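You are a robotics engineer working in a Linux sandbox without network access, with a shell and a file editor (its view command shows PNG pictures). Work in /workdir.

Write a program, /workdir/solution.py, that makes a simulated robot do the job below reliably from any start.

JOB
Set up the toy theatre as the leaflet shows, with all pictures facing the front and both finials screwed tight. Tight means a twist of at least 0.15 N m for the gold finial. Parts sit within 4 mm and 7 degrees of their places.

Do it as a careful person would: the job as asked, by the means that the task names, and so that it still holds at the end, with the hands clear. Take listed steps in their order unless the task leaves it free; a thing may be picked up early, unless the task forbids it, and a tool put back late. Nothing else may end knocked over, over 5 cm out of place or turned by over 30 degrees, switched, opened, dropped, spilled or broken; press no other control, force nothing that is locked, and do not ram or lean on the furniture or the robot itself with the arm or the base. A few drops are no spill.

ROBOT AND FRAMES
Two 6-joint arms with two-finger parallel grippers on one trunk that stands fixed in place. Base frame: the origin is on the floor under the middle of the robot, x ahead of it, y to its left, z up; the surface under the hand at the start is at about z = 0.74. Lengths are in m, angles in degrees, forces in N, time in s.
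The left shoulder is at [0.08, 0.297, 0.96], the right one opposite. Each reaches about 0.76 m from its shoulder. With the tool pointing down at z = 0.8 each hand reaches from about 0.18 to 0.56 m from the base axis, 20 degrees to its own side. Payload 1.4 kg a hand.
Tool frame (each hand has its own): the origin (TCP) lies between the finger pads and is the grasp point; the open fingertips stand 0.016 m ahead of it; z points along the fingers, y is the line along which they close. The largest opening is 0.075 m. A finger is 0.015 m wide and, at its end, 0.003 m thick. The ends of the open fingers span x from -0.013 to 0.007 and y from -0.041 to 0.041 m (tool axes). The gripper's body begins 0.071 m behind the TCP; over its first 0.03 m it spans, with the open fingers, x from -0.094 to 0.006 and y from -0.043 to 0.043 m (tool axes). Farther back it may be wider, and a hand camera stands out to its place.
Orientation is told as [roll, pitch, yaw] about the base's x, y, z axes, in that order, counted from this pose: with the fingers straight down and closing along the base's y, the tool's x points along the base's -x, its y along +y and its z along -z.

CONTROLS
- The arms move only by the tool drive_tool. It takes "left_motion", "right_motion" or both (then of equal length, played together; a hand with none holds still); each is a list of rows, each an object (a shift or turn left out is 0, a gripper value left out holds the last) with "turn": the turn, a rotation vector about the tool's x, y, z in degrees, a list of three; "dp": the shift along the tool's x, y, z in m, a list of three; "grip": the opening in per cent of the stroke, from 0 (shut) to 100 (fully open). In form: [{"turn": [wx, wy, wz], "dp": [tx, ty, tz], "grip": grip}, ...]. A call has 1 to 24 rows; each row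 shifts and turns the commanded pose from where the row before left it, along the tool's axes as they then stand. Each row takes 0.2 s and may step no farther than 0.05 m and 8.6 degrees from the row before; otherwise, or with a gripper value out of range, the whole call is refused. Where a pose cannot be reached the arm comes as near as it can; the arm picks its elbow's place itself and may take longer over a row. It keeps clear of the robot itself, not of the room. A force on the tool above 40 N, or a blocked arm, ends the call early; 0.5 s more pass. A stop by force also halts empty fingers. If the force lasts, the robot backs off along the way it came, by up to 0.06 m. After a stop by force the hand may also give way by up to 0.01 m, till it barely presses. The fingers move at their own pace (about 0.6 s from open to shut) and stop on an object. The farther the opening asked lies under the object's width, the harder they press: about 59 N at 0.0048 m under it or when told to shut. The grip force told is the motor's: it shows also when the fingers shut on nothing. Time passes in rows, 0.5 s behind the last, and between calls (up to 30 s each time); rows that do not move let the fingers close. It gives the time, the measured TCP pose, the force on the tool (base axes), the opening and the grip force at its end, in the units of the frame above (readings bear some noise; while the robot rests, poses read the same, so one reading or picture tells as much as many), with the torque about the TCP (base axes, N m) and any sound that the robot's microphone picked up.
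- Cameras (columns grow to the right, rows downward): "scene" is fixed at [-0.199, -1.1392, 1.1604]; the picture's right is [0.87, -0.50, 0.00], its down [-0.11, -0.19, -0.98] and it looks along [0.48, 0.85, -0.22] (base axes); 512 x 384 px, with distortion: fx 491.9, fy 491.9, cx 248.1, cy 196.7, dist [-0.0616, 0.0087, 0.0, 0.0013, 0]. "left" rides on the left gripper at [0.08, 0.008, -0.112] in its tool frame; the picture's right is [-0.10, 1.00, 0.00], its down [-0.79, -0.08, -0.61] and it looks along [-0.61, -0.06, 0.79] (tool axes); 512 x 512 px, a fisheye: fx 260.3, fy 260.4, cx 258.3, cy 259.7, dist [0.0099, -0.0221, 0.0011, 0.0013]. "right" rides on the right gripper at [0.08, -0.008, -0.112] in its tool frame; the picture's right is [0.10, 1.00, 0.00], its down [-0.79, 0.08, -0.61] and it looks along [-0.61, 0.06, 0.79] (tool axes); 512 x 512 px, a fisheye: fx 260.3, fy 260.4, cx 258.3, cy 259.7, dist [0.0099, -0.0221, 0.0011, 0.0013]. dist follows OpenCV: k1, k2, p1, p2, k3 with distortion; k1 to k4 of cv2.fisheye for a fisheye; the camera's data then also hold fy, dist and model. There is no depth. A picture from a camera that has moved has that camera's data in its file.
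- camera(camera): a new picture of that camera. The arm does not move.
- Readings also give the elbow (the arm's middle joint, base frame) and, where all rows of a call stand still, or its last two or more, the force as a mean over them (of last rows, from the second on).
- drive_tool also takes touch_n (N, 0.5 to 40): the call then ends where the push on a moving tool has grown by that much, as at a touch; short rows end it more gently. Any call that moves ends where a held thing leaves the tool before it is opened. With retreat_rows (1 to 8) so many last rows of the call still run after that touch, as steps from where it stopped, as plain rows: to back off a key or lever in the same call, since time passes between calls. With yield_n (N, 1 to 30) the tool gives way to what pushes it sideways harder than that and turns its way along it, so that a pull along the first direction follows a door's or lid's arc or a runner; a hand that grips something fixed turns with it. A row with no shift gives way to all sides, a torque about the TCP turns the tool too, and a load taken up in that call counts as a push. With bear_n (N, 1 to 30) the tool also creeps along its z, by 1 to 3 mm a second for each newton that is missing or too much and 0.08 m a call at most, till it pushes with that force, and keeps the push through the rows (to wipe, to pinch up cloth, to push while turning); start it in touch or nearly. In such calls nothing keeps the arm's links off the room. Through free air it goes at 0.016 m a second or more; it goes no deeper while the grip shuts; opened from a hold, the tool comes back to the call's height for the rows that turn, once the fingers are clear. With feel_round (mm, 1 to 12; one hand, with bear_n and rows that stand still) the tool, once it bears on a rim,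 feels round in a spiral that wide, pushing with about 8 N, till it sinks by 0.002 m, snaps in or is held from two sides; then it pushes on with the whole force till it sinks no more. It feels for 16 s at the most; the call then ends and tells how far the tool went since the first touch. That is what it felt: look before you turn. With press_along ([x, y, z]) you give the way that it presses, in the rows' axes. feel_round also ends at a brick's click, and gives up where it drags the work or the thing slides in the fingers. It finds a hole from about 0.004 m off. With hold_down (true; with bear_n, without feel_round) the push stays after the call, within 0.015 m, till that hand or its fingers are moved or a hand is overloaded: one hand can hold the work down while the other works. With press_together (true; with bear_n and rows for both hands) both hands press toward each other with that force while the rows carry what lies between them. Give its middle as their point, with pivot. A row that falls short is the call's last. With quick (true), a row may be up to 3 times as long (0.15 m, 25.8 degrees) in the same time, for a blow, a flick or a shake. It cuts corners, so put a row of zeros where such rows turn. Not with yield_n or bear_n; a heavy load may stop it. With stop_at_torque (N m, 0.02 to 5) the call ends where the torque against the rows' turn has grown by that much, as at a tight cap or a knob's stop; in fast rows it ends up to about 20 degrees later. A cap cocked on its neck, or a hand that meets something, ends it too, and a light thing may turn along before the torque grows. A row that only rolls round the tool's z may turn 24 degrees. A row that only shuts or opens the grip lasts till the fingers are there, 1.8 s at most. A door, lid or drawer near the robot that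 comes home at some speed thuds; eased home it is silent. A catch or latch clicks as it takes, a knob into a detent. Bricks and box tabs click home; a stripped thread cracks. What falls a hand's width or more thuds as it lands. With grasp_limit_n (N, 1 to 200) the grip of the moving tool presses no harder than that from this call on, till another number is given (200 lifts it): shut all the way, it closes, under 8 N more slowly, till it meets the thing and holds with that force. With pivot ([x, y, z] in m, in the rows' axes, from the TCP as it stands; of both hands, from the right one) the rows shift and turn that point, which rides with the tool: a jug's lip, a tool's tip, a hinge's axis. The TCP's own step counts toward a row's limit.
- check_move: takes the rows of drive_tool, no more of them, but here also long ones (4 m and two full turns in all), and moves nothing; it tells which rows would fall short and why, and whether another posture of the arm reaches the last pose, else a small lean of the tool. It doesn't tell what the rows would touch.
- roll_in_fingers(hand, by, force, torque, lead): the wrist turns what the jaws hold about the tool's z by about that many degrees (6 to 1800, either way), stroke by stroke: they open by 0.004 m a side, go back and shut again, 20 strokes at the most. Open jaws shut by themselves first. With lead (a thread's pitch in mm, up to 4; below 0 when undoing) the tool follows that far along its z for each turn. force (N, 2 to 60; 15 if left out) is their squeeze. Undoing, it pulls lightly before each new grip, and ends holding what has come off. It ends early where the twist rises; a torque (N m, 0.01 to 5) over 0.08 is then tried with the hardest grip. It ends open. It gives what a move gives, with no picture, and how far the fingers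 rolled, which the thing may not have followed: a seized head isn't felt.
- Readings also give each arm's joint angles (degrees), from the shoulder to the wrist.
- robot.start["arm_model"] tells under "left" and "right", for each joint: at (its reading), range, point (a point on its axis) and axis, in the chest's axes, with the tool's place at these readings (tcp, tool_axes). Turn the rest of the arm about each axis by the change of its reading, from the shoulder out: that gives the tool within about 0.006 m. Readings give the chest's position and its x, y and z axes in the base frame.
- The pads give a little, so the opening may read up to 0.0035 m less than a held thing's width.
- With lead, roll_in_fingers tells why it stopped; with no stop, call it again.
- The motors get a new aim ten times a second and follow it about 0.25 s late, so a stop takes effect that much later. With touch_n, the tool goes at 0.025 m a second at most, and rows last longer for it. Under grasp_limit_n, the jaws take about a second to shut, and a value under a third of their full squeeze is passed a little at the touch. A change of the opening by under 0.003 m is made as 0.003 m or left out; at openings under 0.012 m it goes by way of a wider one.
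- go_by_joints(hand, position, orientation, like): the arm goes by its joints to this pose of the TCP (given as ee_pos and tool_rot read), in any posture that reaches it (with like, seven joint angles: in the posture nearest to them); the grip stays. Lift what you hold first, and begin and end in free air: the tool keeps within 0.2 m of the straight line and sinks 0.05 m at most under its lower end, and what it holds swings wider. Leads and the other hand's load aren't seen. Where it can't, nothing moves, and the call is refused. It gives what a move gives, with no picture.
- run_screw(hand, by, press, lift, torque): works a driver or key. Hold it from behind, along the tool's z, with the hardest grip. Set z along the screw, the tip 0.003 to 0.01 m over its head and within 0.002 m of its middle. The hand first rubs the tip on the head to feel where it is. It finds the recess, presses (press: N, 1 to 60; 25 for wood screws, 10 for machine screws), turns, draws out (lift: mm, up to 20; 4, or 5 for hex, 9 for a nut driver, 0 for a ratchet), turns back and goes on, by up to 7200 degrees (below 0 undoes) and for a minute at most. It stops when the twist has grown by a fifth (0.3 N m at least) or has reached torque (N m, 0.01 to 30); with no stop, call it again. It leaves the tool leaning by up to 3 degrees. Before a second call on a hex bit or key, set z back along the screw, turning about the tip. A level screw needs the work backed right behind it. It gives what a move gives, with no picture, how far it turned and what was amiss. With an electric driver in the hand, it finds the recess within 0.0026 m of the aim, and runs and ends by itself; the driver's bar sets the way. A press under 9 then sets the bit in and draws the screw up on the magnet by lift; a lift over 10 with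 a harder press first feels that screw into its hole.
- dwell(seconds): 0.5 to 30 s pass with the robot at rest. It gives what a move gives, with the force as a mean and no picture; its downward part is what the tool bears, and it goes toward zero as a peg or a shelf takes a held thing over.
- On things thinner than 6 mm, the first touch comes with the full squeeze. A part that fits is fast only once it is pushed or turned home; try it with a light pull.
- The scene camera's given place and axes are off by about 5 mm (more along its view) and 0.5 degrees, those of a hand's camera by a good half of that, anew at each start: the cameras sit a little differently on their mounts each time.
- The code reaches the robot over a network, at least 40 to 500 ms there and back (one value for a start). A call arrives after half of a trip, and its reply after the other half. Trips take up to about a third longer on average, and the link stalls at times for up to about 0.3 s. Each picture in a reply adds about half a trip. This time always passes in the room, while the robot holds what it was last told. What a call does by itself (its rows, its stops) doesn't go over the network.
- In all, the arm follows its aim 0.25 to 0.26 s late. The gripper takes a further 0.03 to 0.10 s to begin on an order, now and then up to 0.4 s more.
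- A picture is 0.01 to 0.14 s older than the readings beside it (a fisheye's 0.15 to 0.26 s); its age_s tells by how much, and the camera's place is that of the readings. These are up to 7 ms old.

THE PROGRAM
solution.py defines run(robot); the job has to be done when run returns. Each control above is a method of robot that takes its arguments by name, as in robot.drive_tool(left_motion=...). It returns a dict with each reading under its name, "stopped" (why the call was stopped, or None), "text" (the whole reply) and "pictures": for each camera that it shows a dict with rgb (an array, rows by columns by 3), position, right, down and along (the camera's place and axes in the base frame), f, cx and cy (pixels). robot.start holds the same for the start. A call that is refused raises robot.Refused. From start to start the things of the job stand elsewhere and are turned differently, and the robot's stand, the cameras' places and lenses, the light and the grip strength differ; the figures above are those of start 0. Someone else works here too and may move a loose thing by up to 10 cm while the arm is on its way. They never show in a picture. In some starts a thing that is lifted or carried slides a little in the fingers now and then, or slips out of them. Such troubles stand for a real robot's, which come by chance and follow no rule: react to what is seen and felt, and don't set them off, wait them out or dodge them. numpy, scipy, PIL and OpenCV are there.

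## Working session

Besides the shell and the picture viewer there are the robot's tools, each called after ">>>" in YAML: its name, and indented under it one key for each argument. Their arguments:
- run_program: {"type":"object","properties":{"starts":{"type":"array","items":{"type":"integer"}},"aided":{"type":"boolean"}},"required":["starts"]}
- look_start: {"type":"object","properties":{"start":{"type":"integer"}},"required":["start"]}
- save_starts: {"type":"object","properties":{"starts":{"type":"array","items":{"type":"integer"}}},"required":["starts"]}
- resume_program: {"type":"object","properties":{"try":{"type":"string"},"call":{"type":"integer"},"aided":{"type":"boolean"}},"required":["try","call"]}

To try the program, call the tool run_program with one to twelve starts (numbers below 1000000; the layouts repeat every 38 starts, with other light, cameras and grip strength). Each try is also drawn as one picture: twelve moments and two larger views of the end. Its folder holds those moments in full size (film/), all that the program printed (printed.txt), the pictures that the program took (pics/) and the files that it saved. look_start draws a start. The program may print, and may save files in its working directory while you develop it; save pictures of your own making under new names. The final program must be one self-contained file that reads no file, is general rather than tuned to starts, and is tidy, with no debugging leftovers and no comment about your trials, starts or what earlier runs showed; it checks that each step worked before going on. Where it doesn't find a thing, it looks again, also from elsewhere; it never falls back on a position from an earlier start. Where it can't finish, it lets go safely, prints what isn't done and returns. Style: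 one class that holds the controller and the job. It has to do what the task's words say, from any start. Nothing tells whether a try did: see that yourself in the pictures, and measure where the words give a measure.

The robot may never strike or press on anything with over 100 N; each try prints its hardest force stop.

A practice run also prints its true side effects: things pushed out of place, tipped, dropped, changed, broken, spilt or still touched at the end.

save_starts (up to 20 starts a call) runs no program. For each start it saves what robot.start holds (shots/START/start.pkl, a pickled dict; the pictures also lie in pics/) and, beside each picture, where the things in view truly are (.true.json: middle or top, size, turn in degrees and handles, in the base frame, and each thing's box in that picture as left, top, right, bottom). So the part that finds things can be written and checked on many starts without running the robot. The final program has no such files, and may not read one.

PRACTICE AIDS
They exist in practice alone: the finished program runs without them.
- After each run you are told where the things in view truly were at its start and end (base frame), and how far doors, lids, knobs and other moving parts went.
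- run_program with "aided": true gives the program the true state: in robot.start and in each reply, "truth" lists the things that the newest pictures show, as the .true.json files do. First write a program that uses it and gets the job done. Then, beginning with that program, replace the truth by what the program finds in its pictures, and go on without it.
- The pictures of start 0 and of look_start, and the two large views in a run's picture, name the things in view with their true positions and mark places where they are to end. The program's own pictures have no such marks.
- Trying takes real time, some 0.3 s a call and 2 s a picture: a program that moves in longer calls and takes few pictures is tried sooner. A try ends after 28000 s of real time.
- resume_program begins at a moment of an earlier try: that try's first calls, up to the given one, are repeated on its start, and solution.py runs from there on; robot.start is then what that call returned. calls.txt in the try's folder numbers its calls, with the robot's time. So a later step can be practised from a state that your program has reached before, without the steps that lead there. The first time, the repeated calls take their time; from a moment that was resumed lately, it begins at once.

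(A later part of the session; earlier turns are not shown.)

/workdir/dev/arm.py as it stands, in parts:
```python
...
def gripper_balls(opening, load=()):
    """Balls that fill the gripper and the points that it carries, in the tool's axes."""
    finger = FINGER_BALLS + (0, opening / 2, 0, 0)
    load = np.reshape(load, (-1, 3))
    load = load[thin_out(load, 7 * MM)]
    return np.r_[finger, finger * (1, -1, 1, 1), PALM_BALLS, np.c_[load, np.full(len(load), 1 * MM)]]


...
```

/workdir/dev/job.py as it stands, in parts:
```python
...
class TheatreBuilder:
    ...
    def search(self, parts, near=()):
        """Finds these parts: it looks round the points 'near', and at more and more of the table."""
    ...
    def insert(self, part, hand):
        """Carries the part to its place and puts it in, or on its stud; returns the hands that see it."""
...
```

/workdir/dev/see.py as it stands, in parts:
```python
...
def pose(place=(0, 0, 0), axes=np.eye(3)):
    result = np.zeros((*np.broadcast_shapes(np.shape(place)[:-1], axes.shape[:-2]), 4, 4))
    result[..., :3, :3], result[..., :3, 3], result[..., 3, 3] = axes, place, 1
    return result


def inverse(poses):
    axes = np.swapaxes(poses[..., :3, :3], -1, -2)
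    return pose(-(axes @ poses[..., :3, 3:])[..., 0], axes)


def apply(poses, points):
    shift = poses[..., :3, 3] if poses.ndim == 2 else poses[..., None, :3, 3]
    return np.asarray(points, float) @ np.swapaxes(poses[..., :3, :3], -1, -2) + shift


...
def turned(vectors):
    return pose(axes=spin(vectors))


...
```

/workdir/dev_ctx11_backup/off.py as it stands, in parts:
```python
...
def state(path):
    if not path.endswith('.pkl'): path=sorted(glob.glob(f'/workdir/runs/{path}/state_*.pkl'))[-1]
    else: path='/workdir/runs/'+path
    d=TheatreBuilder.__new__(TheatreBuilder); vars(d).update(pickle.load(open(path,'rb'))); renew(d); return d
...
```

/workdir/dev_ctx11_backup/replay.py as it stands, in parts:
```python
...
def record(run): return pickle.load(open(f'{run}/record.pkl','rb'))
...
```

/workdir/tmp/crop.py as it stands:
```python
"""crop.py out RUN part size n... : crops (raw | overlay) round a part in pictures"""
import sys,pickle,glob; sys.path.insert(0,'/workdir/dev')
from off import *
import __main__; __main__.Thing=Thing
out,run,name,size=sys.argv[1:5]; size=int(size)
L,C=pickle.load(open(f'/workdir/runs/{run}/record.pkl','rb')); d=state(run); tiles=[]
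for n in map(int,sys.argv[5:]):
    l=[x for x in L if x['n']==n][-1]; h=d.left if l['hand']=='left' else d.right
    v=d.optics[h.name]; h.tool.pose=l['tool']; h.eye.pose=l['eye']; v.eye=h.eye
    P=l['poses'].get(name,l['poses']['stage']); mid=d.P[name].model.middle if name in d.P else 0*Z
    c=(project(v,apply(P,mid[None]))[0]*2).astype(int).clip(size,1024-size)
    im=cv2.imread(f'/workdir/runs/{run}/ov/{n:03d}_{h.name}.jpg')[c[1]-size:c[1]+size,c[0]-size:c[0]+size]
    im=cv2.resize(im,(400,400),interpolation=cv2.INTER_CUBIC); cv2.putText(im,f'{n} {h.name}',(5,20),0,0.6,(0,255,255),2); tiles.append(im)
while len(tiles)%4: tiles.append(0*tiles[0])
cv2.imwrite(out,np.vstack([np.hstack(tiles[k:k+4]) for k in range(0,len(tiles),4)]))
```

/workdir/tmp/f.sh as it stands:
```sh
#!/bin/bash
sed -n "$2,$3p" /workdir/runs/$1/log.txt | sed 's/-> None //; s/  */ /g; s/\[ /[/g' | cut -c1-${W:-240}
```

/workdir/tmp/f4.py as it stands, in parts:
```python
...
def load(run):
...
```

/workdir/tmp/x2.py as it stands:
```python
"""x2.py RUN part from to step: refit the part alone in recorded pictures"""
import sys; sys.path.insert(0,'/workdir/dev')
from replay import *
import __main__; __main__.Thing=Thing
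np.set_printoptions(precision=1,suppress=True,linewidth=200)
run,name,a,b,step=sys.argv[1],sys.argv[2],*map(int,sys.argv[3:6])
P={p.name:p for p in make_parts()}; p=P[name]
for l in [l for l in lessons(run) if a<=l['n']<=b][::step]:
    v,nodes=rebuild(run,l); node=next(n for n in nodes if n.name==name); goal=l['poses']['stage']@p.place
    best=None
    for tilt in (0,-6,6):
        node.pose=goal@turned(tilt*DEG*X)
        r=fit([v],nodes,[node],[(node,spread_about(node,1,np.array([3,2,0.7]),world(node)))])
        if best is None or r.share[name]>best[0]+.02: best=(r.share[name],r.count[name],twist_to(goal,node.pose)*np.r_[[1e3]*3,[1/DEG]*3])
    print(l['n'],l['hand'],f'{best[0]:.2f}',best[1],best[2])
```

```bash
cd /workdir && python tmp/x2.py runs/036_start117 tower 400 515 1 | grep -v ' 0 \[' | cut -c1-70 | head -40; W=170 tmp/f.sh 036_start117 688 812 | grep -v 'align\|seen\|set_opening\|< move' | head -70
```

```text
408 right 0.84 165 [ 0.  -0.1  0.1  0.3 -0.   0.2]
410 right 0.80 163 [ 0.  -0.5 -0.2 -0.1  0.1  0.2]
411 left 0.89 100 [-0.1 -0.2  0.2  0.3  0.1 -0.1]
413 right 0.79 171 [ 0.  -0.   0.   0.3  0.   0.1]
414 left 0.89 98 [-0.1 -0.3  0.3 -0.4  0.  -0.1]
416 right 0.80 178 [ 0.   0.   0.1  0.3 -0.   0.1]
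417 left 0.89 98 [-0.2  0.  -0.1  0.4  0.3 -0.1]
419 right 0.85 175 [ 0.  -0.1 -0.   0.2  0.1  0.1]
420 left 0.87 95 [ 0.  -0.2  0.2 -0.1  0.1 -0.1]
422 right 0.82 179 [-0.  -0.1  0.1  0.3  0.   0.2]
423 left 0.86 91 [ 0.  -0.2  0.2  0.1  0.2 -0.1]
429 right 0.70 175 [ 0.2  0.   0.1 -0.4 -0.1  0.2]
430 left 0.92 85 [-0.1 -0.2  0.2 -0.1  0.1 -0.1]
445 right 0.69 185 [ 0.2  0.1  0.1 -0.2 -0.2  0.2]
446 left 0.90 86 [-0.  -0.   0.1 -0.2  0.3 -0. ]
459 right 0.69 177 [ 0.  -0.2 -0.1 -0.9 -0.   0.2]
460 left 0.90 86 [ 0.1  0.1  0.  -0.1  0.3 -0. ]
474 right 0.67 166 [0.  0.1 0.1 5.1 0.2 0.2]
475 left 0.89 105 [ 0.6 -0.6  1.   6.8  0.8  0. ]
488 right 0.68 168 [ 0.1 -0.   0.1  4.7  0.1  0.2]
489 left 0.90 102 [ 0.5 -0.3  0.6  7.6  1.1 -0. ]
494 right 0.64 173 [0.1 0.1 0.1 4.9 0.2 0.2]
495 left 0.87 102 [ 0.6 -0.3  0.6  7.4  1.1 -0. ]
513 right 0.72 160 [-0.  -0.1  0.   4.7  0.4  0.2]
514 left 0.88 105 [ 0.5 -0.6  0.9  6.2  0.7 -0. ]
== checkpoint 397 right finial t=717.0
#397 > install right finial
 #397 plan right finial 2.0 r24 1s
 #397 > take right finial thing
 #399 < travel right [354.3 -345.4 808.9] -> True 3.2s F[0.9 0.6 1. ] w38.2 err[0.9 2.8 0.7 0.4 0.3 0. ]
 #405 < take 13.0s 
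 #406 > insert right finial right
 #407 < travel right [402.8 -132.5 968.3] -> True 3.6s F[-3.8 -3.8 -2.8] w22.8 err[-4.2 -1.9 0.5 0.4 0.1 -0.3]
 #408 > stand_by right finial right array
 #408 > aim left array 0.19 0.6109 [[0.4 -0.2 1.1]] [[array,array],[array,array],[array,array],[array,array]]
 #409 < travel left [325.8 15.3 1025.1] -> True 7.4s F[-0.6 1.1 -0.6] w0.0 err[1.5 0.4 0.8 -0.1 0.1 0.2]
 #409 < aim -> True 11.8s 
 #409 < stand_by -> [right,left] 11.8s 
 #411 > peck right finial right [right,left]
 #423 < peck 26.4s 
 #423 < insert -> [right,left] 45.7s 
 #423 > screw right finial right [right,left]
 #425 sweep 35 False J6 -114 Tz 0.04 F [0.8 0.4 1.7] err [0.3 -1. 3.3]
 #428 sweep 41 False J6 113 Tz -0.03 F [1.1 1.5 1. ] err [-1. 0.2 0.2]
 #435 sweep 40 False J6 -113 Tz 0.02 F [1. 0.8 1.5] err [-0.6 -0. 0.9]
 #438 sweep 41 False J6 114 Tz 0.0 F [0.9 1. 0.4] err [0.5 0.3 0.4]
 #441 sweep 40 False J6 -113 Tz 0.01 F [0.7 -0.4 0.7] err [-0.8 -0. 1.3]
 #444 sweep 41 False J6 114 Tz -0.05 F [0.6 1.4 0.7] err [0.4 -0.6 0.6]
 #449 sweep 40 False J6 -112 Tz 0.04 F [2. 0.8 0.1] err [-0. -0.2 1.5]
 #452 sweep 41 False J6 115 Tz -0.01 F [1.6 1.5 0.3] err [1.2 0.5 0.3]
 #455 sweep 40 False J6 -112 Tz 0.04 F [1.4 1. 0.1] err [-1.5 0.4 1.1]
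 #458 sweep 41 False J6 115 Tz -0.02 F [2.4 0.7 1. ] err [-0. 1.7 -0.2]
 #464 sweep 40 False J6 -112 Tz 0.07 F [1.4 0. 0.8] err [-0.5 -1.1 0.7]
 #467 sweep 41 False J6 115 Tz 0.0 F [2. 2.5 1.6] err [0.2 0.5 0.4]
 #470 sweep 40 False J6 -112 Tz 0.05 F [-0.3 -0.3 1.2] err [-1. -0.2 1.2]
 #473 sweep 41 False J6 115 Tz 0.0 F [-0.6 0.1 -0.6] err [-0.9 0.2 -0.3]
 #478 sweep 40 False J6 -112 Tz 0.02 F [1.4 0.1 1.4] err [-1. -0.7 1.4]
 #481 sweep 41 False J6 115 Tz 0.0 F [1. 0.4 0.1] err [-0. -0.8 0.6]
 #484 sweep 40 False J6 -112 Tz 0.03 F [-0.5 -0.3 0.1] err [-0.1 0.3 0.9]
 #487 sweep 41 False J6 115 Tz -0.04 F [-0.2 -0.4 -0.4] err [-0.9 -0.8 -0.6]
 #491 drive_tool ! stopped in row 8 (right hand): the torque grew by the amount asked; the commanded pose is now the measured one ['stopped in row 8 (right hand): the tor
 #491 sweep 40 True J6 71 Tz 0.01 F [1. 1.2 0.6] err [0.7 0.4 2.1]
 #493 sweep 8 False J6 115 Tz -0.01 F [-0.3 0.8 -0.9] err [-0.6 -0.3 -0.2]
 #495 > tighten right finial right array
 #496 sweep 1 False J6 109 Tz -0.01 F [-1.4 -1.3 -1.2] err [-1.3 -0.9 -1.9]
 #497 sweep 1 False J6 103 Tz 0.01 F [-0.7 -1.1 0.3] err [-1.2 -0.4 -1.6]
 #498 sweep 1 False J6 97 Tz 0.02 F [-1.6 -0.4 0. ] err [-1.4 -1.5 -1.3]
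 #499 sweep 1 False J6 91 Tz -0.01 F [1.7 -0.7 1.2] err [-0.9 -1.4 -1.6]
 #500 sweep 1 False J6 84 Tz 0.02 F [-1. -1.6 0. ] err [-1. -0.8 -1.8]
 #501 sweep 1 False J6 79 Tz 0.01 F [-0.3 -0.3 0.2] err [-0.7 -1.2 -1.3]
 #502 sweep 1 False J6 73 Tz 0.04 F [2.7 1.2 1.1] err [-1.3 0.1 -1.1]
 #503 sweep 1 False J6 67 Tz 0.05 F [-1. -0.9 -1. ] err [-2.2 -0.6 -1.3]
 #504 sweep 1 False J6 61 Tz 0.0 F [2.9 2. 0.1] err [-1.1 -0.4 -0.7]
 #505 sweep 1 False J6 56 Tz 0.01 F [-1.3 -0.9 -0.3] err [-1.1 -1.5 -1.2]
 #506 sweep 11 False J6 115 Tz -0.01 F [1.4 0.8 0.3] err [0.2 0.1 0.5]
 #508 sweep 1 False J6 110 Tz 0.12 F [-1.1 -1.5 1. ] err [0.3 0.5 0.3]
 #509 sweep 1 False J6 104 Tz 0.21 F [-1.9 -1.4 -0.7] err [0.8 0.4 0.2]
 #510 sweep 1 False J6 98 Tz 0.29 F [-1.5 -1.7 -0.1] err [0.9 0.1 0.1]
 #510 < tighten -> True 24.1s 
 #511 < screw 406.3s 
#514 < install 473.0s 
== checkpoint 514 left finial t=1007.2
#514 > install left finial
 #514 plan left finial 4.5 r24 1s
```

```bash
cd /workdir && cat dev/arm.py dev/plan.py
```

```text
from kit import *


# ---------------------------------------------------------------- the arms

UPPER_ARM, FOREARM, FOREARM_BEND, WRIST = 0.264, np.hypot(0.245, 0.06), np.arctan2(0.06, 0.245), 0.074
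TOOL_FROM_WRIST = np.array([0.044, 0, 0.1663])
JOINT_RANGES = DEG * np.array([(-140, -88, 2, -88, -88, -118), (140, 118, 175, 88, 88, 118)])
JOINT_LAGS = DEG * np.array([0.12, 0.45, 0.25, 0.3, 0.26, 0.25])  # how far friction keeps each joint behind its aim
JOINT_LEVERS = np.array([0.5, 0.5, 0.45, 0.3, 0.25, 0.15])
# A finger's sections (mm): z, y of its inner and its outer face, x of its slanted edge
FINGER = np.array([(16, 0, 2.5, -5), (5, 0, 4.6, -15), (-6, 0, 6.3, -23), (-20, 0.8, 11, -36), (-34, 2, 17, -60),
                   (-48, 3, 23, -94), (-58, 3, 24, -94)])


def to_joints(hand, tools):
    """The joint angles for tool poses, and how far they stay from the arm's limits (negative: out of reach)."""
    wrist = tools[..., :3, 3] - tools[..., :3, :3] @ TOOL_FROM_WRIST - hand.shoulder
    swing = np.arctan2(wrist[..., 1], wrist[..., 0])
    local = spin(-swing[..., None] * Z) @ tools[..., :3, :3]
    pitch = np.arctan2(local[..., 0, 2], local[..., 2, 2])
    local = spin(-pitch[..., None] * Y) @ local
    out, up = length(wrist[..., :2]) - 0.02 - WRIST * np.sin(pitch), wrist[..., 2] - WRIST * np.cos(pitch)
    span = np.hypot(out, up)
    bend = np.arccos(np.clip((span ** 2 - UPPER_ARM ** 2 - FOREARM ** 2) / (2 * UPPER_ARM * FOREARM), -1, 1))
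    lean = np.arctan2(out, up) - np.arctan2(FOREARM * np.sin(bend), UPPER_ARM + FOREARM * np.cos(bend))
    joints = np.stack([swing, lean, bend + FOREARM_BEND, (pitch - lean - bend - FOREARM_BEND + np.pi) % (2 * np.pi) - np.pi,
                       np.arctan2(local[..., 1, 2], local[..., 2, 2]), np.arctan2(local[..., 0, 1], local[..., 0, 0])], -1)
    spare = np.minimum(joints - JOINT_RANGES[0], JOINT_RANGES[1] - joints).min(-1)
    return joints, np.minimum(spare, 10 * (UPPER_ARM + FOREARM - span))


def to_links(hand, joints):
    """The tool's pose at these joint angles, and each joint's place and axis."""
    axes = np.array([Z, Y, Y, Y, -X, -Z])
    steps = np.array([hand.shoulder, 0.02 * X, UPPER_ARM * Z, (-0.06, 0, 0.245), WRIST * Z, 0 * Z])
    link, places, directions = np.eye(4), [], []
    for k in range(6):
        link = link @ pose(steps[k], spin(joints[..., k, None] * axes[k]))
        places.append(link[..., :3, 3])
        directions.append(link[..., :3, :3] @ axes[k])
    return Thing(tool=link @ pose(TOOL_FROM_WRIST), places=np.stack(places, -2), axes=np.stack(directions, -2))


def error_effects(hand, joints):
    """How each unknown of the arm's calibration shifts and turns the tool, in the tool's axes."""
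    links = to_links(hand, joints)
    tip, axes = links.tool[..., None, :3, 3], links.tool[..., :3, :3]
    masses = np.concatenate([links.places[..., 2:5, :], apply(links.tool, [(-0.04, 0, -0.1)]).reshape(tip.shape)], -2)
    levers = np.cross(masses[..., None, :, :] - links.places[..., :, None, :], -Z)
    beyond = np.array([(1, 1, 1, 1), (1, 1, 1, 1), (0, 1, 1, 1), (0, 0, 1, 1), (0, 0, 0, 1), (0, 0, 0, 1)])
    loads = np.einsum('...jmk,...jk,jm->...j', levers, links.axes, beyond * (1, 0.7, 0.3, 0.7)) / (1, 0.8, 0.4, 0.1, 0.05, 0.02)
    each = np.concatenate([np.cross(links.axes, tip - links.places) @ axes, links.axes @ axes], -1)
    stand = np.concatenate([np.concatenate([axes, 0 * axes], -1),
                            np.concatenate([np.cross(np.eye(3), tip - (0.45, 0, 0.75)) @ axes, axes], -1)], -2)
    effects = [each * factor[..., None] for factor in (joints ** 0, joints ** 0, loads, np.tanh(8 * loads))]
    return np.swapaxes(np.concatenate(effects + [stand, 0 * each + np.eye(6)], -2), -1, -2)


# The unknowns: each joint's passing play, offset, sag and play under load; the arm's stand; the tool's mount
ERROR_SIZES = np.r_[np.outer([0.35, 0.8, 0.5, 0.4], [1, 0.6, 0.6, 1, 1.3, 1.5]).ravel() * DEG, np.diag(spread((10, 10, 4), (0.3, 0.3, 1.2))),
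                    np.diag(spread(1.5, 1.7))]


def true_tool(hand, joints):
    return nudge(to_links(hand, joints).tool, error_effects(hand, joints) @ hand.errors)


def joints_for(hand, tools):
    """The joint readings at which the tool truly has these poses, and how far they stay from the limits."""
    joints, spare = to_joints(hand, tools)
    for _ in range(2):
        errors = error_effects(hand, joints) @ hand.errors
        joints, spare = to_joints(hand, tools @ inverse(nudge(np.eye(4), errors)))
    return joints, spare


def lags_of(hand):
    """How far the joints stand behind their aims, as far as their friction accounts for it."""
    return np.clip(to_joints(hand, hand.aim)[0] - hand.joints, -JOINT_LAGS, JOINT_LAGS)


def tool_doubt(hand):
    """The uncertainty of the tool's true pose, as a matrix root."""
    effects = error_effects(hand, hand.joints)
    return np.linalg.cholesky(effects @ hand.doubts @ effects.T)


def learn_errors(hand, root, values, covariance):
    """Kalman step: a picture moved the tool by root @ values and left this share of its uncertainty."""
    gain = hand.doubts @ np.linalg.solve(root, error_effects(hand, hand.joints)).T
    hand.errors = hand.errors + gain @ values
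    hand.doubts = hand.doubts - gain @ (np.eye(6) - covariance) @ gain.T


def forget_play(hand, travel):
    """The joints' play changes as they move."""
    kept = np.r_[np.full(6, 0.95 * np.exp(-travel / 0.5)), np.full(len(ERROR_SIZES) - 6, 0.9998)]
    hand.errors = hand.errors * kept
    hand.doubts = hand.doubts * np.outer(kept, kept) + np.diag((1 - kept ** 2) * ERROR_SIZES ** 2)


def finger_model(side):
    rings = [np.array([(6, inner, z), (6, outer, z), (back, outer, z), (back, inner, z)]) * (1, side, 1)
             for z, inner, outer, back in FINGER]
    return shape(*[loft(first, second, 'hand', exact=second[0, 2] > -50) for first, second in zip(rings, rings[1:])])


def palm_model():
    return shape(box((-94, 7), (-45, 45), (-80, -56), 'hand', exact=False),
                 box((68, 92), (-18, 18), (-140, -122), 'hand', exact=False),
                 loft(ring(30, -80, (-44, 0), 8), ring(34, -270, (-44, 0), 8), 'hand', exact=False))


def make_hand(name, start):
    side = 1 if name == 'left' else -1
    tool = frame(name + ' hand', None, np.eye(4), palm_model())
    hand = Thing(name=name, side=side, shoulder=np.add(start['chest position'], (0.06, 0.3 * side, 0)), tool=tool,
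                 fingers=[frame(f'{name} finger {k}', tool, np.eye(4), finger_model(k)) for k in (1, -1)],
                 errors=0 * ERROR_SIZES, doubts=np.diag(ERROR_SIZES ** 2), joints=None, held=None)
    take_readings(hand, start)
    hand.aim = hand.read
    hand.eye = frame(name + ' camera', tool, inverse(hand.read) @ camera_pose(start['pictures'][name]))
    return hand


def camera_pose(picture):
    return pose(picture['position'], Rotation.from_matrix(np.c_[picture['right'], picture['down'], picture['along']]).as_matrix())


def take_readings(hand, reply):
    axes = Rotation.from_euler('xyz', reply[hand.name + '_tool_rot'], degrees=True).as_matrix() @ TOOL_DOWN
    hand.read, hand.opening = pose(reply[hand.name + '_ee_pos'], axes), reply[hand.name + '_width']
    hand.squeeze, hand.twist = reply[hand.name + '_grip_force'], reply[hand.name + '_ft_torque'][2]
    joints = to_joints(hand, hand.read)[0]
    if hand.joints is not None and length(joints - hand.joints) > 0.2 * DEG:
        forget_play(hand, length(joints - hand.joints))
    hand.joints, hand.tool.pose = joints, true_tool(hand, joints)
    for finger, side in zip(hand.fingers, (1, -1)):
        finger.pose = pose(side * hand.opening / 2 * Y)


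# ---------------------------------------------------------------- room to move

def finger_balls():
    """Balls (x, y, z, radius) that fill a finger."""
    balls, z = [], 13.8
    while z > -56:
        outer, back = (np.interp(-z, -FINGER[:, 0], FINGER[:, column]) for column in (2, 3))
        radius = max(2.2, 0.55 * outer)
        ends = 6 - 0.8 * radius, back + 0.8 * radius
        balls += [(x, outer / 2, z, radius) for x in np.linspace(*ends, int((ends[0] - ends[1]) / (1.7 * radius)) + 2)]
        z -= 1.7 * radius
    return np.array(balls) * MM


FINGER_BALLS = finger_balls()
PALM_BALLS = MM * np.array([(x, y, -70, 14) for x in np.linspace(-83, -4, 5) for y in np.linspace(-34, 34, 5)]
                           + [(-44, 0, z, 32) for z in (-105, -135, -165, -195)] + [(-84, 0, -93, 19)]
                           + [(x, 0, -114, 9) for x in (0, 20, 40, 58)] + [(80, y, -112, 18) for y in (-10, 10)])


def gripper_balls(opening, load=()):
    """Balls that fill the gripper and the points that it carries, in the tool's axes."""
    finger = FINGER_BALLS + (0, opening / 2, 0, 0)
    load = np.reshape(load, (-1, 3))
    load = load[thin_out(load, 7 * MM)]
    return np.r_[finger, finger * (1, -1, 1, 1), PALM_BALLS, np.c_[load, np.full(len(load), 1 * MM)]]


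def arm_balls(hand, joints, tools, gripper):
    """The middles and the radii of balls that fill the gripper and its arm."""
    links = to_links(hand, joints)
    elbow, bend, wrist = (links.places[:, k] for k in (2, 3, 4))
    arm = [wrist + 0.045 * links.axes[:, 4], (wrist + bend) / 2] + [bend + share * (elbow - bend) for share in np.linspace(0, 1, 6)]
    return np.concatenate([apply(tools, gripper[:, :3]), np.stack(arm, 1)], 1), np.r_[gripper[:, 3], 0.036, 0.038, [0.05] * 6]


def gaps_between(middles, radii, other):
    """For each set of balls, its least distance from another arm's balls."""
    others, sizes = other[0][0], other[1]
    gaps = np.full(len(middles), 1.0)
    for k in np.flatnonzero(cKDTree(others).query(middles, distance_upper_bound=0.16)[0].min(1) < 1):
        gaps[k] = (cdist(middles[k], others) - radii[:, None] - sizes).min()
    return gaps


def gaps_in(room, middles, radii, give=0):
    """For each set of balls, its least distance from the things, the table, the leaflet and the robot's trunk.

    The fingertips may come nearer to the table by 'give'. The bulky parts keep higher beside the board,
    where other things may lie."""
    on_board = over_board(apply(inverse(room.board), middles), -2 * MM)
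    x, y, z = np.moveaxis(apply(inverse(room.table), middles), -1, 0)
    floor = np.where(on_board, -0.018, -0.024 + 0.045 * (np.abs(y) > 0.41) * (radii > 0.0135))
    leaflet = np.maximum.reduce([0.175 + 0.25 * z - x, np.abs(y) - 0.31, z - 0.26])
    trunk = np.maximum(middles[..., 0] - 0.12, middles[..., 2] - 0.93)
    gaps = np.minimum.reduce([z - floor + give * (radii < 4 * MM), leaflet, trunk]) - radii
    for some in (radii <= 0.015, radii > 0.015):
        near = room.things.query(middles[:, some], distance_upper_bound=radii[some].max() + 0.025)[0]
        gaps[:, some] = np.minimum(gaps[:, some], near - radii[some])
    return gaps.min(1, initial=0.025)


def straight_way(first, second):
    return np.linspace(first, second, int(length((second - first) * JOINT_LEVERS) / 0.01) + 3)


def grow(tree, target, free):
    """Adds a way to the tree that goes on from its nearest point toward the target; says whether it gets there."""
    apart = [length((way - target) * JOINT_LEVERS) for way in tree]
    k = np.argmin([each.min() for each in apart])
    start = tree[k][:apart[k].argmin() + 1]
    joints = straight_way(start[-1], target)[1:]
    for first in range(0, len(joints), 8):
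        clear = free(joints[first:first + 8])
        if not clear.all():
            tree.append(np.r_[start, joints[:max(first + clear.argmin() - 1, 0)]])
            return False
    tree.append(np.r_[start, joints])
    return True


def connect(ends, stops, free, chance):
    """A free way between two sets of joint angles, or None.

    Trees grow from both toward the stops till they meet; then the corners of the way are cut."""
    trees = [[ends[:1]], [ends[1:]]]
    for k, stop in enumerate((ends[0], *stops)):
        grow(trees[k % 2], stop, free)
        if grow(trees[1 - k % 2], trees[k % 2][-1][-1], free):
            break
    else:
        return None
    way = np.r_[trees[0][-1], trees[1][-1][-2::-1]]
    for _ in range(80 if k else 0):
        first, second = np.sort(chance.integers(len(way), size=2))
        cut = straight_way(way[first], way[second])
        if len(cut) < second - first and free(cut[1::4]).all() and free(cut).all():
            way = np.r_[way[:first], cut, way[second + 1:]]
    return way
from find import *


# ---------------------------------------------------------------- grips

PAD = MM * np.array([(-3, 14.5), (4, 14.5), (-7, 8), (3, 8), (-12, 1), (2, 1), (-14, -6), (0, -6)])  # tool x, z
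EDGE_HOLDS = {  # where a cutout that lies flat has parallel edges: closing axis, width, middle (y, z)
    'flower bank': [(2, 29, (0, 14.5)), (2, 26, (-55, 23))], 'creature': [(1, 43, (0, 26)), (1, 51, (0, 5))],
    'pine tree': [(1, 12, (0, 22)), (1, 45, (0, 29))], 'oak tree': [(1, 15, (0, 40)), (1, 68, (0, 78))],
    'tower': [(1, 28, (0, 45)), (1, 28, (0, 80))], 'mountain': [(2, 41, (56, 30)), (2, 61, (8, 30))], 'night sky': [],
}


def holds_of(part):
    """Where the part can be held (mm): closing axis, width, middles, how far past these the fingertips may go,
    an extra cost for a less sure hold, and whether the part is round there, about its z."""
    def hold(axis, width, middles, depths, cost=0, round_=False):
        return axis, width, np.array(middles), depths, cost, round_

    def line(x, y, *zs):
        return [(x, y, z) for z in zs]

    if part.kind == 'cutout':
        face = part.model.skin[part.model.skin[:, 0] < -1.9 * MM] * (0, 1, 1)
        face = face[np.argsort(-cKDTree(face).query_ball_point(face, 8 * MM, return_length=True), kind='stable')]
        return [hold(0, 4, face[thin_out(face, 0.006 + part.model.radius / 8)] / MM, [9])] + [
            hold(axis, width, [(0, *middle)], [1.5]) for axis, width, middle in EDGE_HOLDS[part.name]]
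    if part.kind == 'post':
        inward, heights, depths = -np.sign(part.place[1, 3]), (24, 50, 80, 110, 130), (2.5, 5.5, 11)
        column = [hold(0, 16, line(0, 0, *heights), depths), hold(1, 16, line(2, 0, *heights), [2.5])]
        ends = [hold(axis, 9.6, line(0, 0, 3.5), [3], 1) for axis in (0, 1)] + [hold(0, 6, line(0, 0, 156.5), [4], 1, True)]
        return column + ends + [hold(1, width, line(0, (width - 16) / 2 * inward, z), depths, 3.5)
                                for width, z in ((27.5, 26), (23, 58), (40.6, 133))]
    if part.kind == 'arch':
        ys = (-75, -45, -20, 0, 20, 45, 75)
        return [hold(0, 24, [(-2, y, 4) for y in ys], [4, 9]), hold(0, 4, [(-12, y, 21 - abs(y) / 5) for y in ys[2:5]], [7]),
                hold(2, 8, [(3, y, 4) for y in ys], [8])]
    return [hold(0, 24, line(0, 0, 8), [2.5], 0, True)]


def make_grips(part):
    """All poses of the tool, in the part's axes, in which it can hold the part, with their widths, costs and middles,
    and whether the part would roll into line between the fingers there."""
    tree, found = cKDTree(part.model.skin), []
    angles = np.arange(0, 360, 15)[:, None] * DEG
    for axis, width, middles, depths, cost, round_ in holds_of(part):
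        axes = spin(angles * np.eye(3)[axis]) @ np.roll(np.eye(3), axis - 1, 0)
        axes = np.concatenate([axes, axes * (-1, -1, 1)])
        if round_:
            axes = axes[axes[:, 2, 2] < (-0.45 if part.kind == 'finial' else 0.3)]
            axes = (spin(angles[:12 if part.kind == 'finial' else 24] * Z)[:, None] @ axes).reshape(-1, 3, 3)
        middles = np.repeat(middles, len(axes), 0).reshape(-1, len(axes), 3) * MM
        tools = np.concatenate([pose(middles + (depth - 16) * MM * axes[:, :, 2], axes).reshape(-1, 4, 4) for depth in depths])
        middles = np.tile(middles.reshape(-1, 3), (len(depths), 1))
        pads = [np.insert(PAD, 1, side * width * MM / 2, 1) for side in (1, -1)]
        touch = np.sort([(tree.query(apply(tools, pad), distance_upper_bound=2.3 * MM)[0] < 1).mean(1) for pad in pads], 0)
        touch = 0.6 * touch[0] + 0.4 * touch[1]
        some = np.flatnonzero(touch > (0.45 if width == 4 else 0))
        balls = gripper_balls((width + 5) * MM)
        some = some[(tree.query(apply(tools[some], balls[:, :3]), distance_upper_bound=0.04)[0] > balls[:, 3]
                     + np.where(balls[:, 2] < -0.055, 5 * MM, 0)).all(1)]
        strain = (length((tools[some, :3, 3] - part.model.middle) * (1, 1, 0.3)) / 0.075) ** 2 * max(1, len(part.model.skin) / 3200)
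        found.append((tools[some], np.full(len(some), width * MM), cost + 1.5 * (1 - touch[some]) ** 2 + strain,
                      middles[some], np.full(len(some), not round_ and cost < 2)))
    return Thing(**dict(zip(('poses', 'widths', 'costs', 'middles', 'rolls'), map(np.concatenate, zip(*found)))))


def handle_grips(hand):
    """The poses of the tool, in the board's axes, in which it can hold the handle on its side."""
    tilts = np.tile((0, -15, -30), 3)[:, None] * DEG
    axes = spin(tilts * Y) @ TOOL_DOWN
    middles = np.repeat([(x, HANDLE_Y * hand.side, -0.008) for x in (-0.07, -0.03, 0.01)], 3, 0)
    return Thing(poses=pose(middles - 0.013 * axes[:, :, 2], axes), widths=np.full(9, 0.0105), costs=-tilts[:, 0])


def shortlist(hand, grips, costs, most):
    """The cheapest of the hand's grips that differ from each other, as holds."""
    order = np.argsort(costs)[:np.isfinite(costs).sum()]
    tools = grips.poses[order]
    order = order[thin_out(np.c_[tools[:, :3, 3] / 0.04, 1.5 * tools[:, :3, 2], tools[:, :3, 1]], 1)]
    return [Thing(hand=hand, index=k, pose=grips.poses[k], width=grips.widths[k]) for k in order[:most]]


def way_out(tools):
    """The direction in which open fingers leave these poses: backward and upward, without brushing what is between them."""
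    return unit(0.7 * (Z - tools[..., :3, 1] * tools[..., 2:3, 1]) - tools[..., :3, 2])


def grip_costs(hand, part, grips, place, room, slack, skew=np.eye(4)):
    """What each grip costs with the part at this place, with the fingers opened by the slack on either side.

    The cost is infinite where the arm can't reach the grip, leave it and lift it, or has no room to."""
    tools = place @ skew @ grips.poses
    costs = np.full(len(tools), np.inf)
    near = np.flatnonzero((to_joints(hand, tools)[1] > -8 * DEG) & (tools[:, 2, 2] < 0.3))
    itself, margin = cKDTree(apply(place, part.model.skin)), min(2.5 * MM, slack - 2 * MM)
    for width in np.unique(grips.widths[near]):
        some = near[grips.widths[near] == width]
        out = way_out(tools[some])
        stops = np.array([shifted(tools[some], shift) for shift in (0, 0.016 * out, 0.04 * out, 0.025 * Z)])
        joints, spare = joints_for(hand, stops)
        spare, gaps, parting = spare.min(0), np.full(len(some), 1.0), np.zeros(len(some))
        gripper = gripper_balls(min(width + 2 * slack, 0.075))
        for k in range(len(stops)):
            free = np.flatnonzero((spare > 2 * DEG) & (gaps > margin))
            middles, radii = arm_balls(hand, joints[k, free], stops[k, free], gripper)
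            gaps[free] = np.minimum(gaps[free], gaps_in(room, middles, radii, 4 * MM))
            if k < 3:
                parting[free] = (itself.query(middles, distance_upper_bound=0.06)[0] - radii).min(1)
                gaps[free] *= parting[free] > 0.5 * MM
        costs[some] = np.where((spare > 2 * DEG) & (gaps > margin), grips.costs[some] + 2.5 * np.exp(-spare / (6 * DEG))
                               + 3 * np.exp(-np.maximum(gaps, 0) / (4 * MM)) + 0.6 * (parting < 0.01), np.inf)
    return costs


def holds_agree(first, second, model):
    """Whether each gripper, opened, can come straight to its hold on the model while the other has its own."""
    for still, moving in ((first, second), (second, first)):
        shut, opened = gripper_balls(still.width), gripper_balls(min(moving.width + 0.02, 0.075))
        middles = apply(moving.pose @ pose(-np.arange(0, 0.05, 0.015)[:, None] * Z), opened[:, :3])
        if gaps_between(middles, opened[:, 3], (apply(still.pose, shut[:, :3])[None], shut[:, 3])).min() < 0.01:
            return False
        if (cKDTree(model.skin).query(middles[1:], distance_upper_bound=0.04)[0] < opened[:, 3]).any():
            return False
    return True
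```

```bash
cd /workdir && cat > tmp/x3.py <<'EOF'
import sys; sys.path.insert(0,'/workdir/dev')
from off import *
import __main__; __main__.Thing=Thing
run=sys.argv[1]; d=state(f'{run}/state_{sys.argv[2]}.pkl')
L,C=pickle.load(open(f'/workdir/runs/{run}/record.pkl','rb'))
h=d.right
tw=d.P['tower']
for n in (429,459,474,488):
    l=[x for x in L if x['n']==n][0]; S=l['poses']['stage']
    T=inverse(S)@l['tool']; fin=inverse(S)@l['poses']['right finial']
    print(n,'tool',T[:3,3]*1e3,'z',T[:3,2].round(2)*10,'fin',fin[:3,3]*1e3,'open',l['opening'])
    for op in (0.023,0.036):
        g=gripper_balls(op); c=pose(fin[:3,3]*(1,1,0)); out=[]
        for name in ('tower','pine tree','arch'):
            tree=cKDTree(apply(d.P[name].place,d.P[name].model.skin))
            gaps=np.array([tree.query(apply(c@turned(-a*DEG*Z)@inverse(c)@T,g[:,:3]))[0]-g[:,3] for a in range(0,240,6)])
            k,b=np.unravel_index(gaps.argmin(),gaps.shape); out.append(f'{name} {gaps.min()*1e3:.1f} at {k*6} ball {g[b]*1e3}')
        print('   ',op,*out)
EOF
python tmp/x3.py 036_start117 514; python tmp/crop.py tmp/c.jpg 036_start117 tower 200 459 460 474 475
```

```text
429 tool [-72.1 -98.9 169.4] z [  0.1  -0.  -10. ] fin [-70.4 -99.8 150.6] open 0.0357
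    0.023 tower 89.2 at 132 ball [-52.9  20.  -34.2   9.4] pine tree 79.5 at 186 ball [-5.2 13.  13.8  2.2] arch 9.3 at 132 ball [-5.2 13.  13.8  2.2]
    0.036 tower 88.0 at 138 ball [-52.9  26.5 -34.2   9.4] pine tree 75.4 at 192 ball [-5.2 19.5 13.8  2.2] arch 9.3 at 150 ball [-5.2 19.5 13.8  2.2]
459 tool [-69.9 -98.  168.6] z [  0.1  -0.  -10. ] fin [-70.1 -99.9 148.3] open 0.0357
    0.023 tower 88.9 at 90 ball [-52.9 -20.  -34.2   9.4] pine tree 78.2 at 54 ball [ -5.2 -13.   13.8   2.2] arch 8.5 at 78 ball [-5.2 13.  13.8  2.2]
    0.036 tower 87.6 at 84 ball [-52.9 -26.5 -34.2   9.4] pine tree 74.0 at 48 ball [ -5.2 -19.5  13.8   2.2] arch 8.5 at 132 ball [-5.2 19.5 13.8  2.2]
474 tool [-71.7 -98.8 165.6] z [  0.1  -0.  -10. ] fin [-70.8 -99.4 146.1] open 0.0357
    0.023 tower 86.9 at 132 ball [-52.9  20.  -34.2   9.4] pine tree 77.5 at 186 ball [-5.2 13.  13.8  2.2] arch 5.6 at 6 ball [-5.2 13.  13.8  2.2]
    0.036 tower 85.6 at 138 ball [-52.9  26.5 -34.2   9.4] pine tree 73.2 at 198 ball [-5.2 19.5 13.8  2.2] arch 5.6 at 126 ball [-5.2 19.5 13.8  2.2]
488 tool [ -71.6 -100.   164.5] z [  0.1  -0.  -10. ] fin [-70.5 -99.8 145.2] open 0.0357
    0.023 tower 85.8 at 132 ball [-52.9  20.  -34.2   9.4] pine tree 76.2 at 192 ball [-5.2 13.  13.8  2.2] arch 4.5 at 132 ball [ -5.2 -13.   13.8   2.2]
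    0.036 tower 84.5 at 138 ball [-52.9  26.5 -34.2   9.4] pine tree 71.9 at 198 ball [-5.2 19.5 13.8  2.2] arch 4.5 at 6 ball [ -5.2 -19.5  13.8   2.2]
```

View /workdir/tmp/c.jpg

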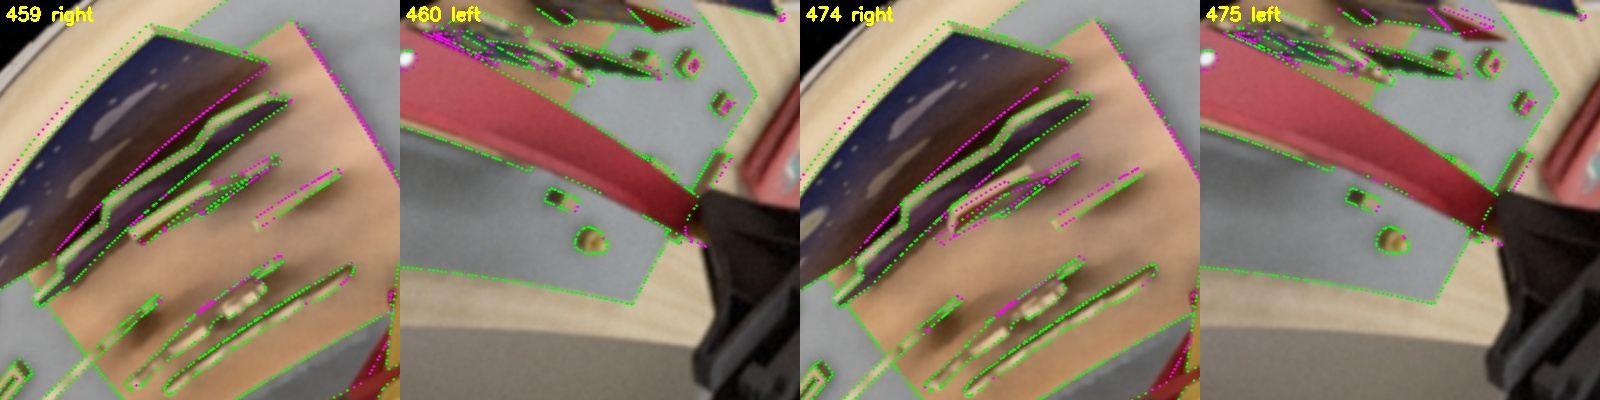

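```bash
cd /workdir && cat > tmp/x4.py <<'EOF'
import sys,re,glob,numpy as np,collections
D=collections.defaultdict(list)
for f in sorted(glob.glob('runs/036_*/log.txt')):
    L=open(f).read().split('\n'); ctx=''
    for k,l in enumerate(L):
        m=re.search(r'> (take|insert|hand_over|screw|set_down|peck) ',l)
        if m: ctx=m.group(1)
        m=re.search(r'seen ([\d.]+) col ([\d.]+) sh ([\d.]+)',l)
        if m:
            a=re.search(r"'stage': \(\d+, [\d.]+\), '([a-z ]+)': \((\d+),",L[k-1])
            if a:
                name=a.group(1); kind=name.split()[-1] if name.split()[-1] in('post','finial','arch') else 'card'
                if kind=='post' and '126' in f and 'right' in name: kind='BAD'
                D[kind,ctx].append((float(m.group(3)),float(m.group(2)),int(a.group(2)),f[9:17],L[k-1].split()[0],name))
for key in sorted(D):
    v=[x for x in D[key] if x[2]>=25]; sh=np.array([x[0] for x in v]); col=np.array([x[1] for x in v])
    print(key,len(v),'/',len(D[key]),'sh',np.percentile(sh,[0,2,10,50]).round(2),'col',np.percentile(col,[0,2,10,50]).round(2),[(x[0],x[2],x[3][5:],x[4]) for x in sorted(v)[:2]])
EOF
python tmp/x4.py; W=200 tmp/f.sh 036_start126 772 800
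```

```text
('BAD', 'hand_over') 5 / 5 sh [0.41 0.41 0.43 0.46] col [0.17 0.17 0.18 0.26] [(0.41, 335, '126', '#557'), (0.45, 310, '126', '#533')]
('BAD', 'insert') 1 / 1 sh [0.53 0.53 0.53 0.53] col [0.34 0.34 0.34 0.34] [(0.53, 495, '126', '#568')]
('BAD', 'peck') 4 / 4 sh [0.47 0.47 0.47 0.5 ] col [0.31 0.31 0.32 0.33] [(0.47, 477, '126', '#577'), (0.47, 492, '126', '#574')]
('BAD', 'take') 2 / 2 sh [0.46 0.46 0.48 0.55] col [0.24 0.24 0.25 0.3 ] [(0.46, 124, '126', '#523'), (0.64, 136, '126', '#525')]
('arch', 'insert') 33 / 33 sh [0.69 0.71 0.73 0.78] col [0.35 0.36 0.43 0.47] [(0.69, 353, '126', '#600'), (0.72, 341, '117', '#380')]
('arch', 'peck') 70 / 70 sh [0.7  0.72 0.73 0.78] col [0.36 0.36 0.43 0.47] [(0.7, 330, '123', '#410'), (0.72, 300, '126', '#615')]
('arch', 'take') 43 / 43 sh [0.84 0.86 0.88 0.9 ] col [0.44 0.44 0.47 0.55] [(0.84, 165, '115', '#328'), (0.86, 198, '117', '#369')]
('card', 'hand_over') 3 / 3 sh [0.84 0.84 0.84 0.86] col [0.67 0.67 0.68 0.71] [(0.84, 104, '117', '#238'), (0.86, 112, '117', '#241')]
('card', 'insert') 175 / 176 sh [0.5  0.61 0.68 0.84] col [0.2  0.32 0.41 0.52] [(0.5, 26, '114', '#149'), (0.57, 100, '123', '#21')]
('card', 'peck') 440 / 440 sh [0.63 0.64 0.69 0.81] col [0.25 0.3  0.35 0.43] [(0.63, 463, '114', '#66'), (0.63, 371, '126', '#429')]
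('card', 'take') 263 / 263 sh [0.41 0.52 0.68 0.84] col [0.21 0.25 0.34 0.54] [(0.41, 62, '126', '#150'), (0.46, 77, '147', '#109')]
('finial', 'insert') 46 / 46 sh [0.47 0.55 0.66 0.79] col [0.3  0.34 0.38 0.5 ] [(0.47, 59, '142', '#506'), (0.56, 55, '147', '#467')]
('finial', 'peck') 208 / 208 sh [0.54 0.62 0.66 0.72] col [0.24 0.31 0.33 0.39] [(0.54, 113, '114', '#695'), (0.6, 88, '120', '#512')]
('finial', 'screw') 220 / 220 sh [0.63 0.68 0.71 0.78] col [0.25 0.26 0.3  0.43] [(0.63, 93, '123', '#601'), (0.67, 130, '126', '#862')]
('finial', 'take') 52 / 52 sh [0.73 0.73 0.78 0.92] col [0.1  0.11 0.16 0.48] [(0.73, 70, '117', '#520'), (0.73, 71, '142', '#501')]
('post', 'hand_over') 54 / 54 sh [0.74 0.74 0.77 0.84] col [0.23 0.23 0.3  0.46] [(0.74, 341, '122', '#278'), (0.74, 376, '121', '#282')]
('post', 'insert') 44 / 44 sh [0.64 0.73 0.79 0.86] col [0.17 0.19 0.23 0.38] [(0.64, 146, '121', '#240'), (0.74, 215, '129', '#300')]
('post', 'peck') 99 / 99 sh [0.7  0.73 0.78 0.84] col [0.2  0.23 0.33 0.41] [(0.7, 435, '142', '#327'), (0.73, 445, '142', '#323')]
('post', 'set_down') 2 / 2 sh [0.85 0.85 0.86 0.88] col [0.52 0.52 0.52 0.53] [(0.85, 155, '120', '#23'), (0.9, 161, '120', '#25')]
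('post', 'take') 56 / 56 sh [0.64 0.64 0.72 0.83] col [0.14 0.23 0.29 0.5 ] [(0.64, 179, '120', '#17'), (0.64, 193, '120', '#15')]
== checkpoint 519 right post t=734.7
#519 > install right post
 #519 plan right post 3.4 r16 l16 2s
 #519 > take right post thing
 #520 < set_opening right 0.03 1.9s F[0.1 0.6 -0.1] w30.1
 #521 < travel right [438.6 -339.9 807.7] -> True 2.7s F[3.3 0.1 -1.7] w30.1 err[-0.6 1.7 -1. 0.3 -0.2 -0.2]
 #522 align ok 0.1s [(407, 0.62)] {'stage': (114, 0.97), 'right post': (171, 0.16)} r[-2.6 3.8 -0.9 -0.2 -0.3 -0. ] pt[-0. -3.7 0.2 -2.2 0. 0.1]
 #523 align ok 0.2s [(355, 0.5)] {'stage': (117, 0.97), 'right post': (124, 0.07)} r[0.1 0.1 0.4 0.1 0. 0. ] st[0.4 1. 0. 0. 0. 0. ] pt[-3. 2.4 -3.5 4.8 0.5 -3.1]
 seen 0.84 col 0.36 sh 0.46
 #524 < move right [439.6 -337.8 760.5] 2.8s F[0.2 2.6 6.6] w30.1 err[-0.7 -1.2 7.9 -0.5 0.5 0.4]
 #525 align ok 0.1s [(295, 0.78)] {'stage': (37, 0.95), 'right post': (136, 0.64)} r[1.1 -1.1 -0.7 -0.2 0.1 -0.2] pt[-1.2 2.5 -0.6 0.7 0.6 -0.7]
 seen 0.71 col 0.24 sh 0.64
 #526 < move right [439.5 -340.2 760.6] 3.0s F[-0.8 3.1 6.4] w30.1 err[-1.4 0.5 9.1 -1.2 0.8 0.5]
 #527 < set_opening right 0 2.4s F[-0.3 1.6 5.1] w15.4
 #527 < take 16.2s 
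 #528 < move right [439.2 -340.4 808.3] 4.4s F[-0.1 0.8 -0.6] w15.4 err[-0.6 -0.9 -1.4 0. 0.3 -0.2]
 #528 > hand_over right post right thing
 #529 < travel right [329.7 12. 969.8] -> True 7.2s F[0.9 1.1 -2.4] w15.0 err[1.2 -1.2 -2.3 -0.1 0.5 -0.2]
 #530 < set_opening left 0.036 1.1s F[0.3 0.2 1.1] w35.8
 #531 < travel left [340.7 176. 955.3] -> True 7.4s F[-1.6 -0.7 1.2] w35.8 err[-1. 0.4 -0.1 0.4 -0.8 -0.1]
 #533 align ok 0.3s [(1181, 0.79), (596, 0.86)] {'stage': (463, 0.94), 'right post': (310, 0.22)} l[-0. 0.3 -0.6 0.1 0.2 0.8] r[0.6 -1.1 0.3 0.2 0.2 -0.3] st[-0.8 -0.8 0. 0. 0. -0. ] pt[-0.2 -0.2 1.3 
 seen 0.87 col 0.19 sh 0.45
 #534 < move left [328.9 153.2 955.5] 3.1s F[1.2 1. -0.5] w35.8 err[-0.5 0.4 0.2 0.1 -0. -0.2]
 #536 align ok 0.6s [(1173, 0.82), (581, 0.89)] {'stage': (508, 0.94), 'right post': (303, 0.46)} l[0.6 -0.6 -0.3 0.2 0.1 0. ] r[0.1 0.4 -0.2 0.1 -0. 0. ] pt[0.5 -0.1 -0.3 -0.1 -0.2 0.2]
 seen 0.90 col 0.17 sh 0.46
 #537 < move left [328.1 124.3 946.7] 3.1s F[-0.7 2.4 -1.3] w35.8 err[4.6 4.9 2.8 -0.1 -0.8 1.2]
 #539 align ok 0.3s [(1120, 0.82), (609, 0.88)] {'stage': (503, 0.94), 'right post': (258, 0.37)} l[-0. -1.1 -0.9 0.3 0.1 -0. ] r[0.9 -0.6 -0.1 0.2 0.2 -0.2] pt[0.2 -0. -0. -0.1 -0.1 -0. ]
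 #541 align ok 0.3s [(1115, 0.82), (611, 0.88)] {'stage': (510, 0.95), 'right post': (257, 0.37)} l[-0. 0.1 0.1 -0. -0. 0. ] r[0. 0.1 -0. 0. -0. 0. ] pt[0.1 -0. 0. -0. -0. -0. ]
#541 !! hand_over: the right post isn't seen where it should be
```

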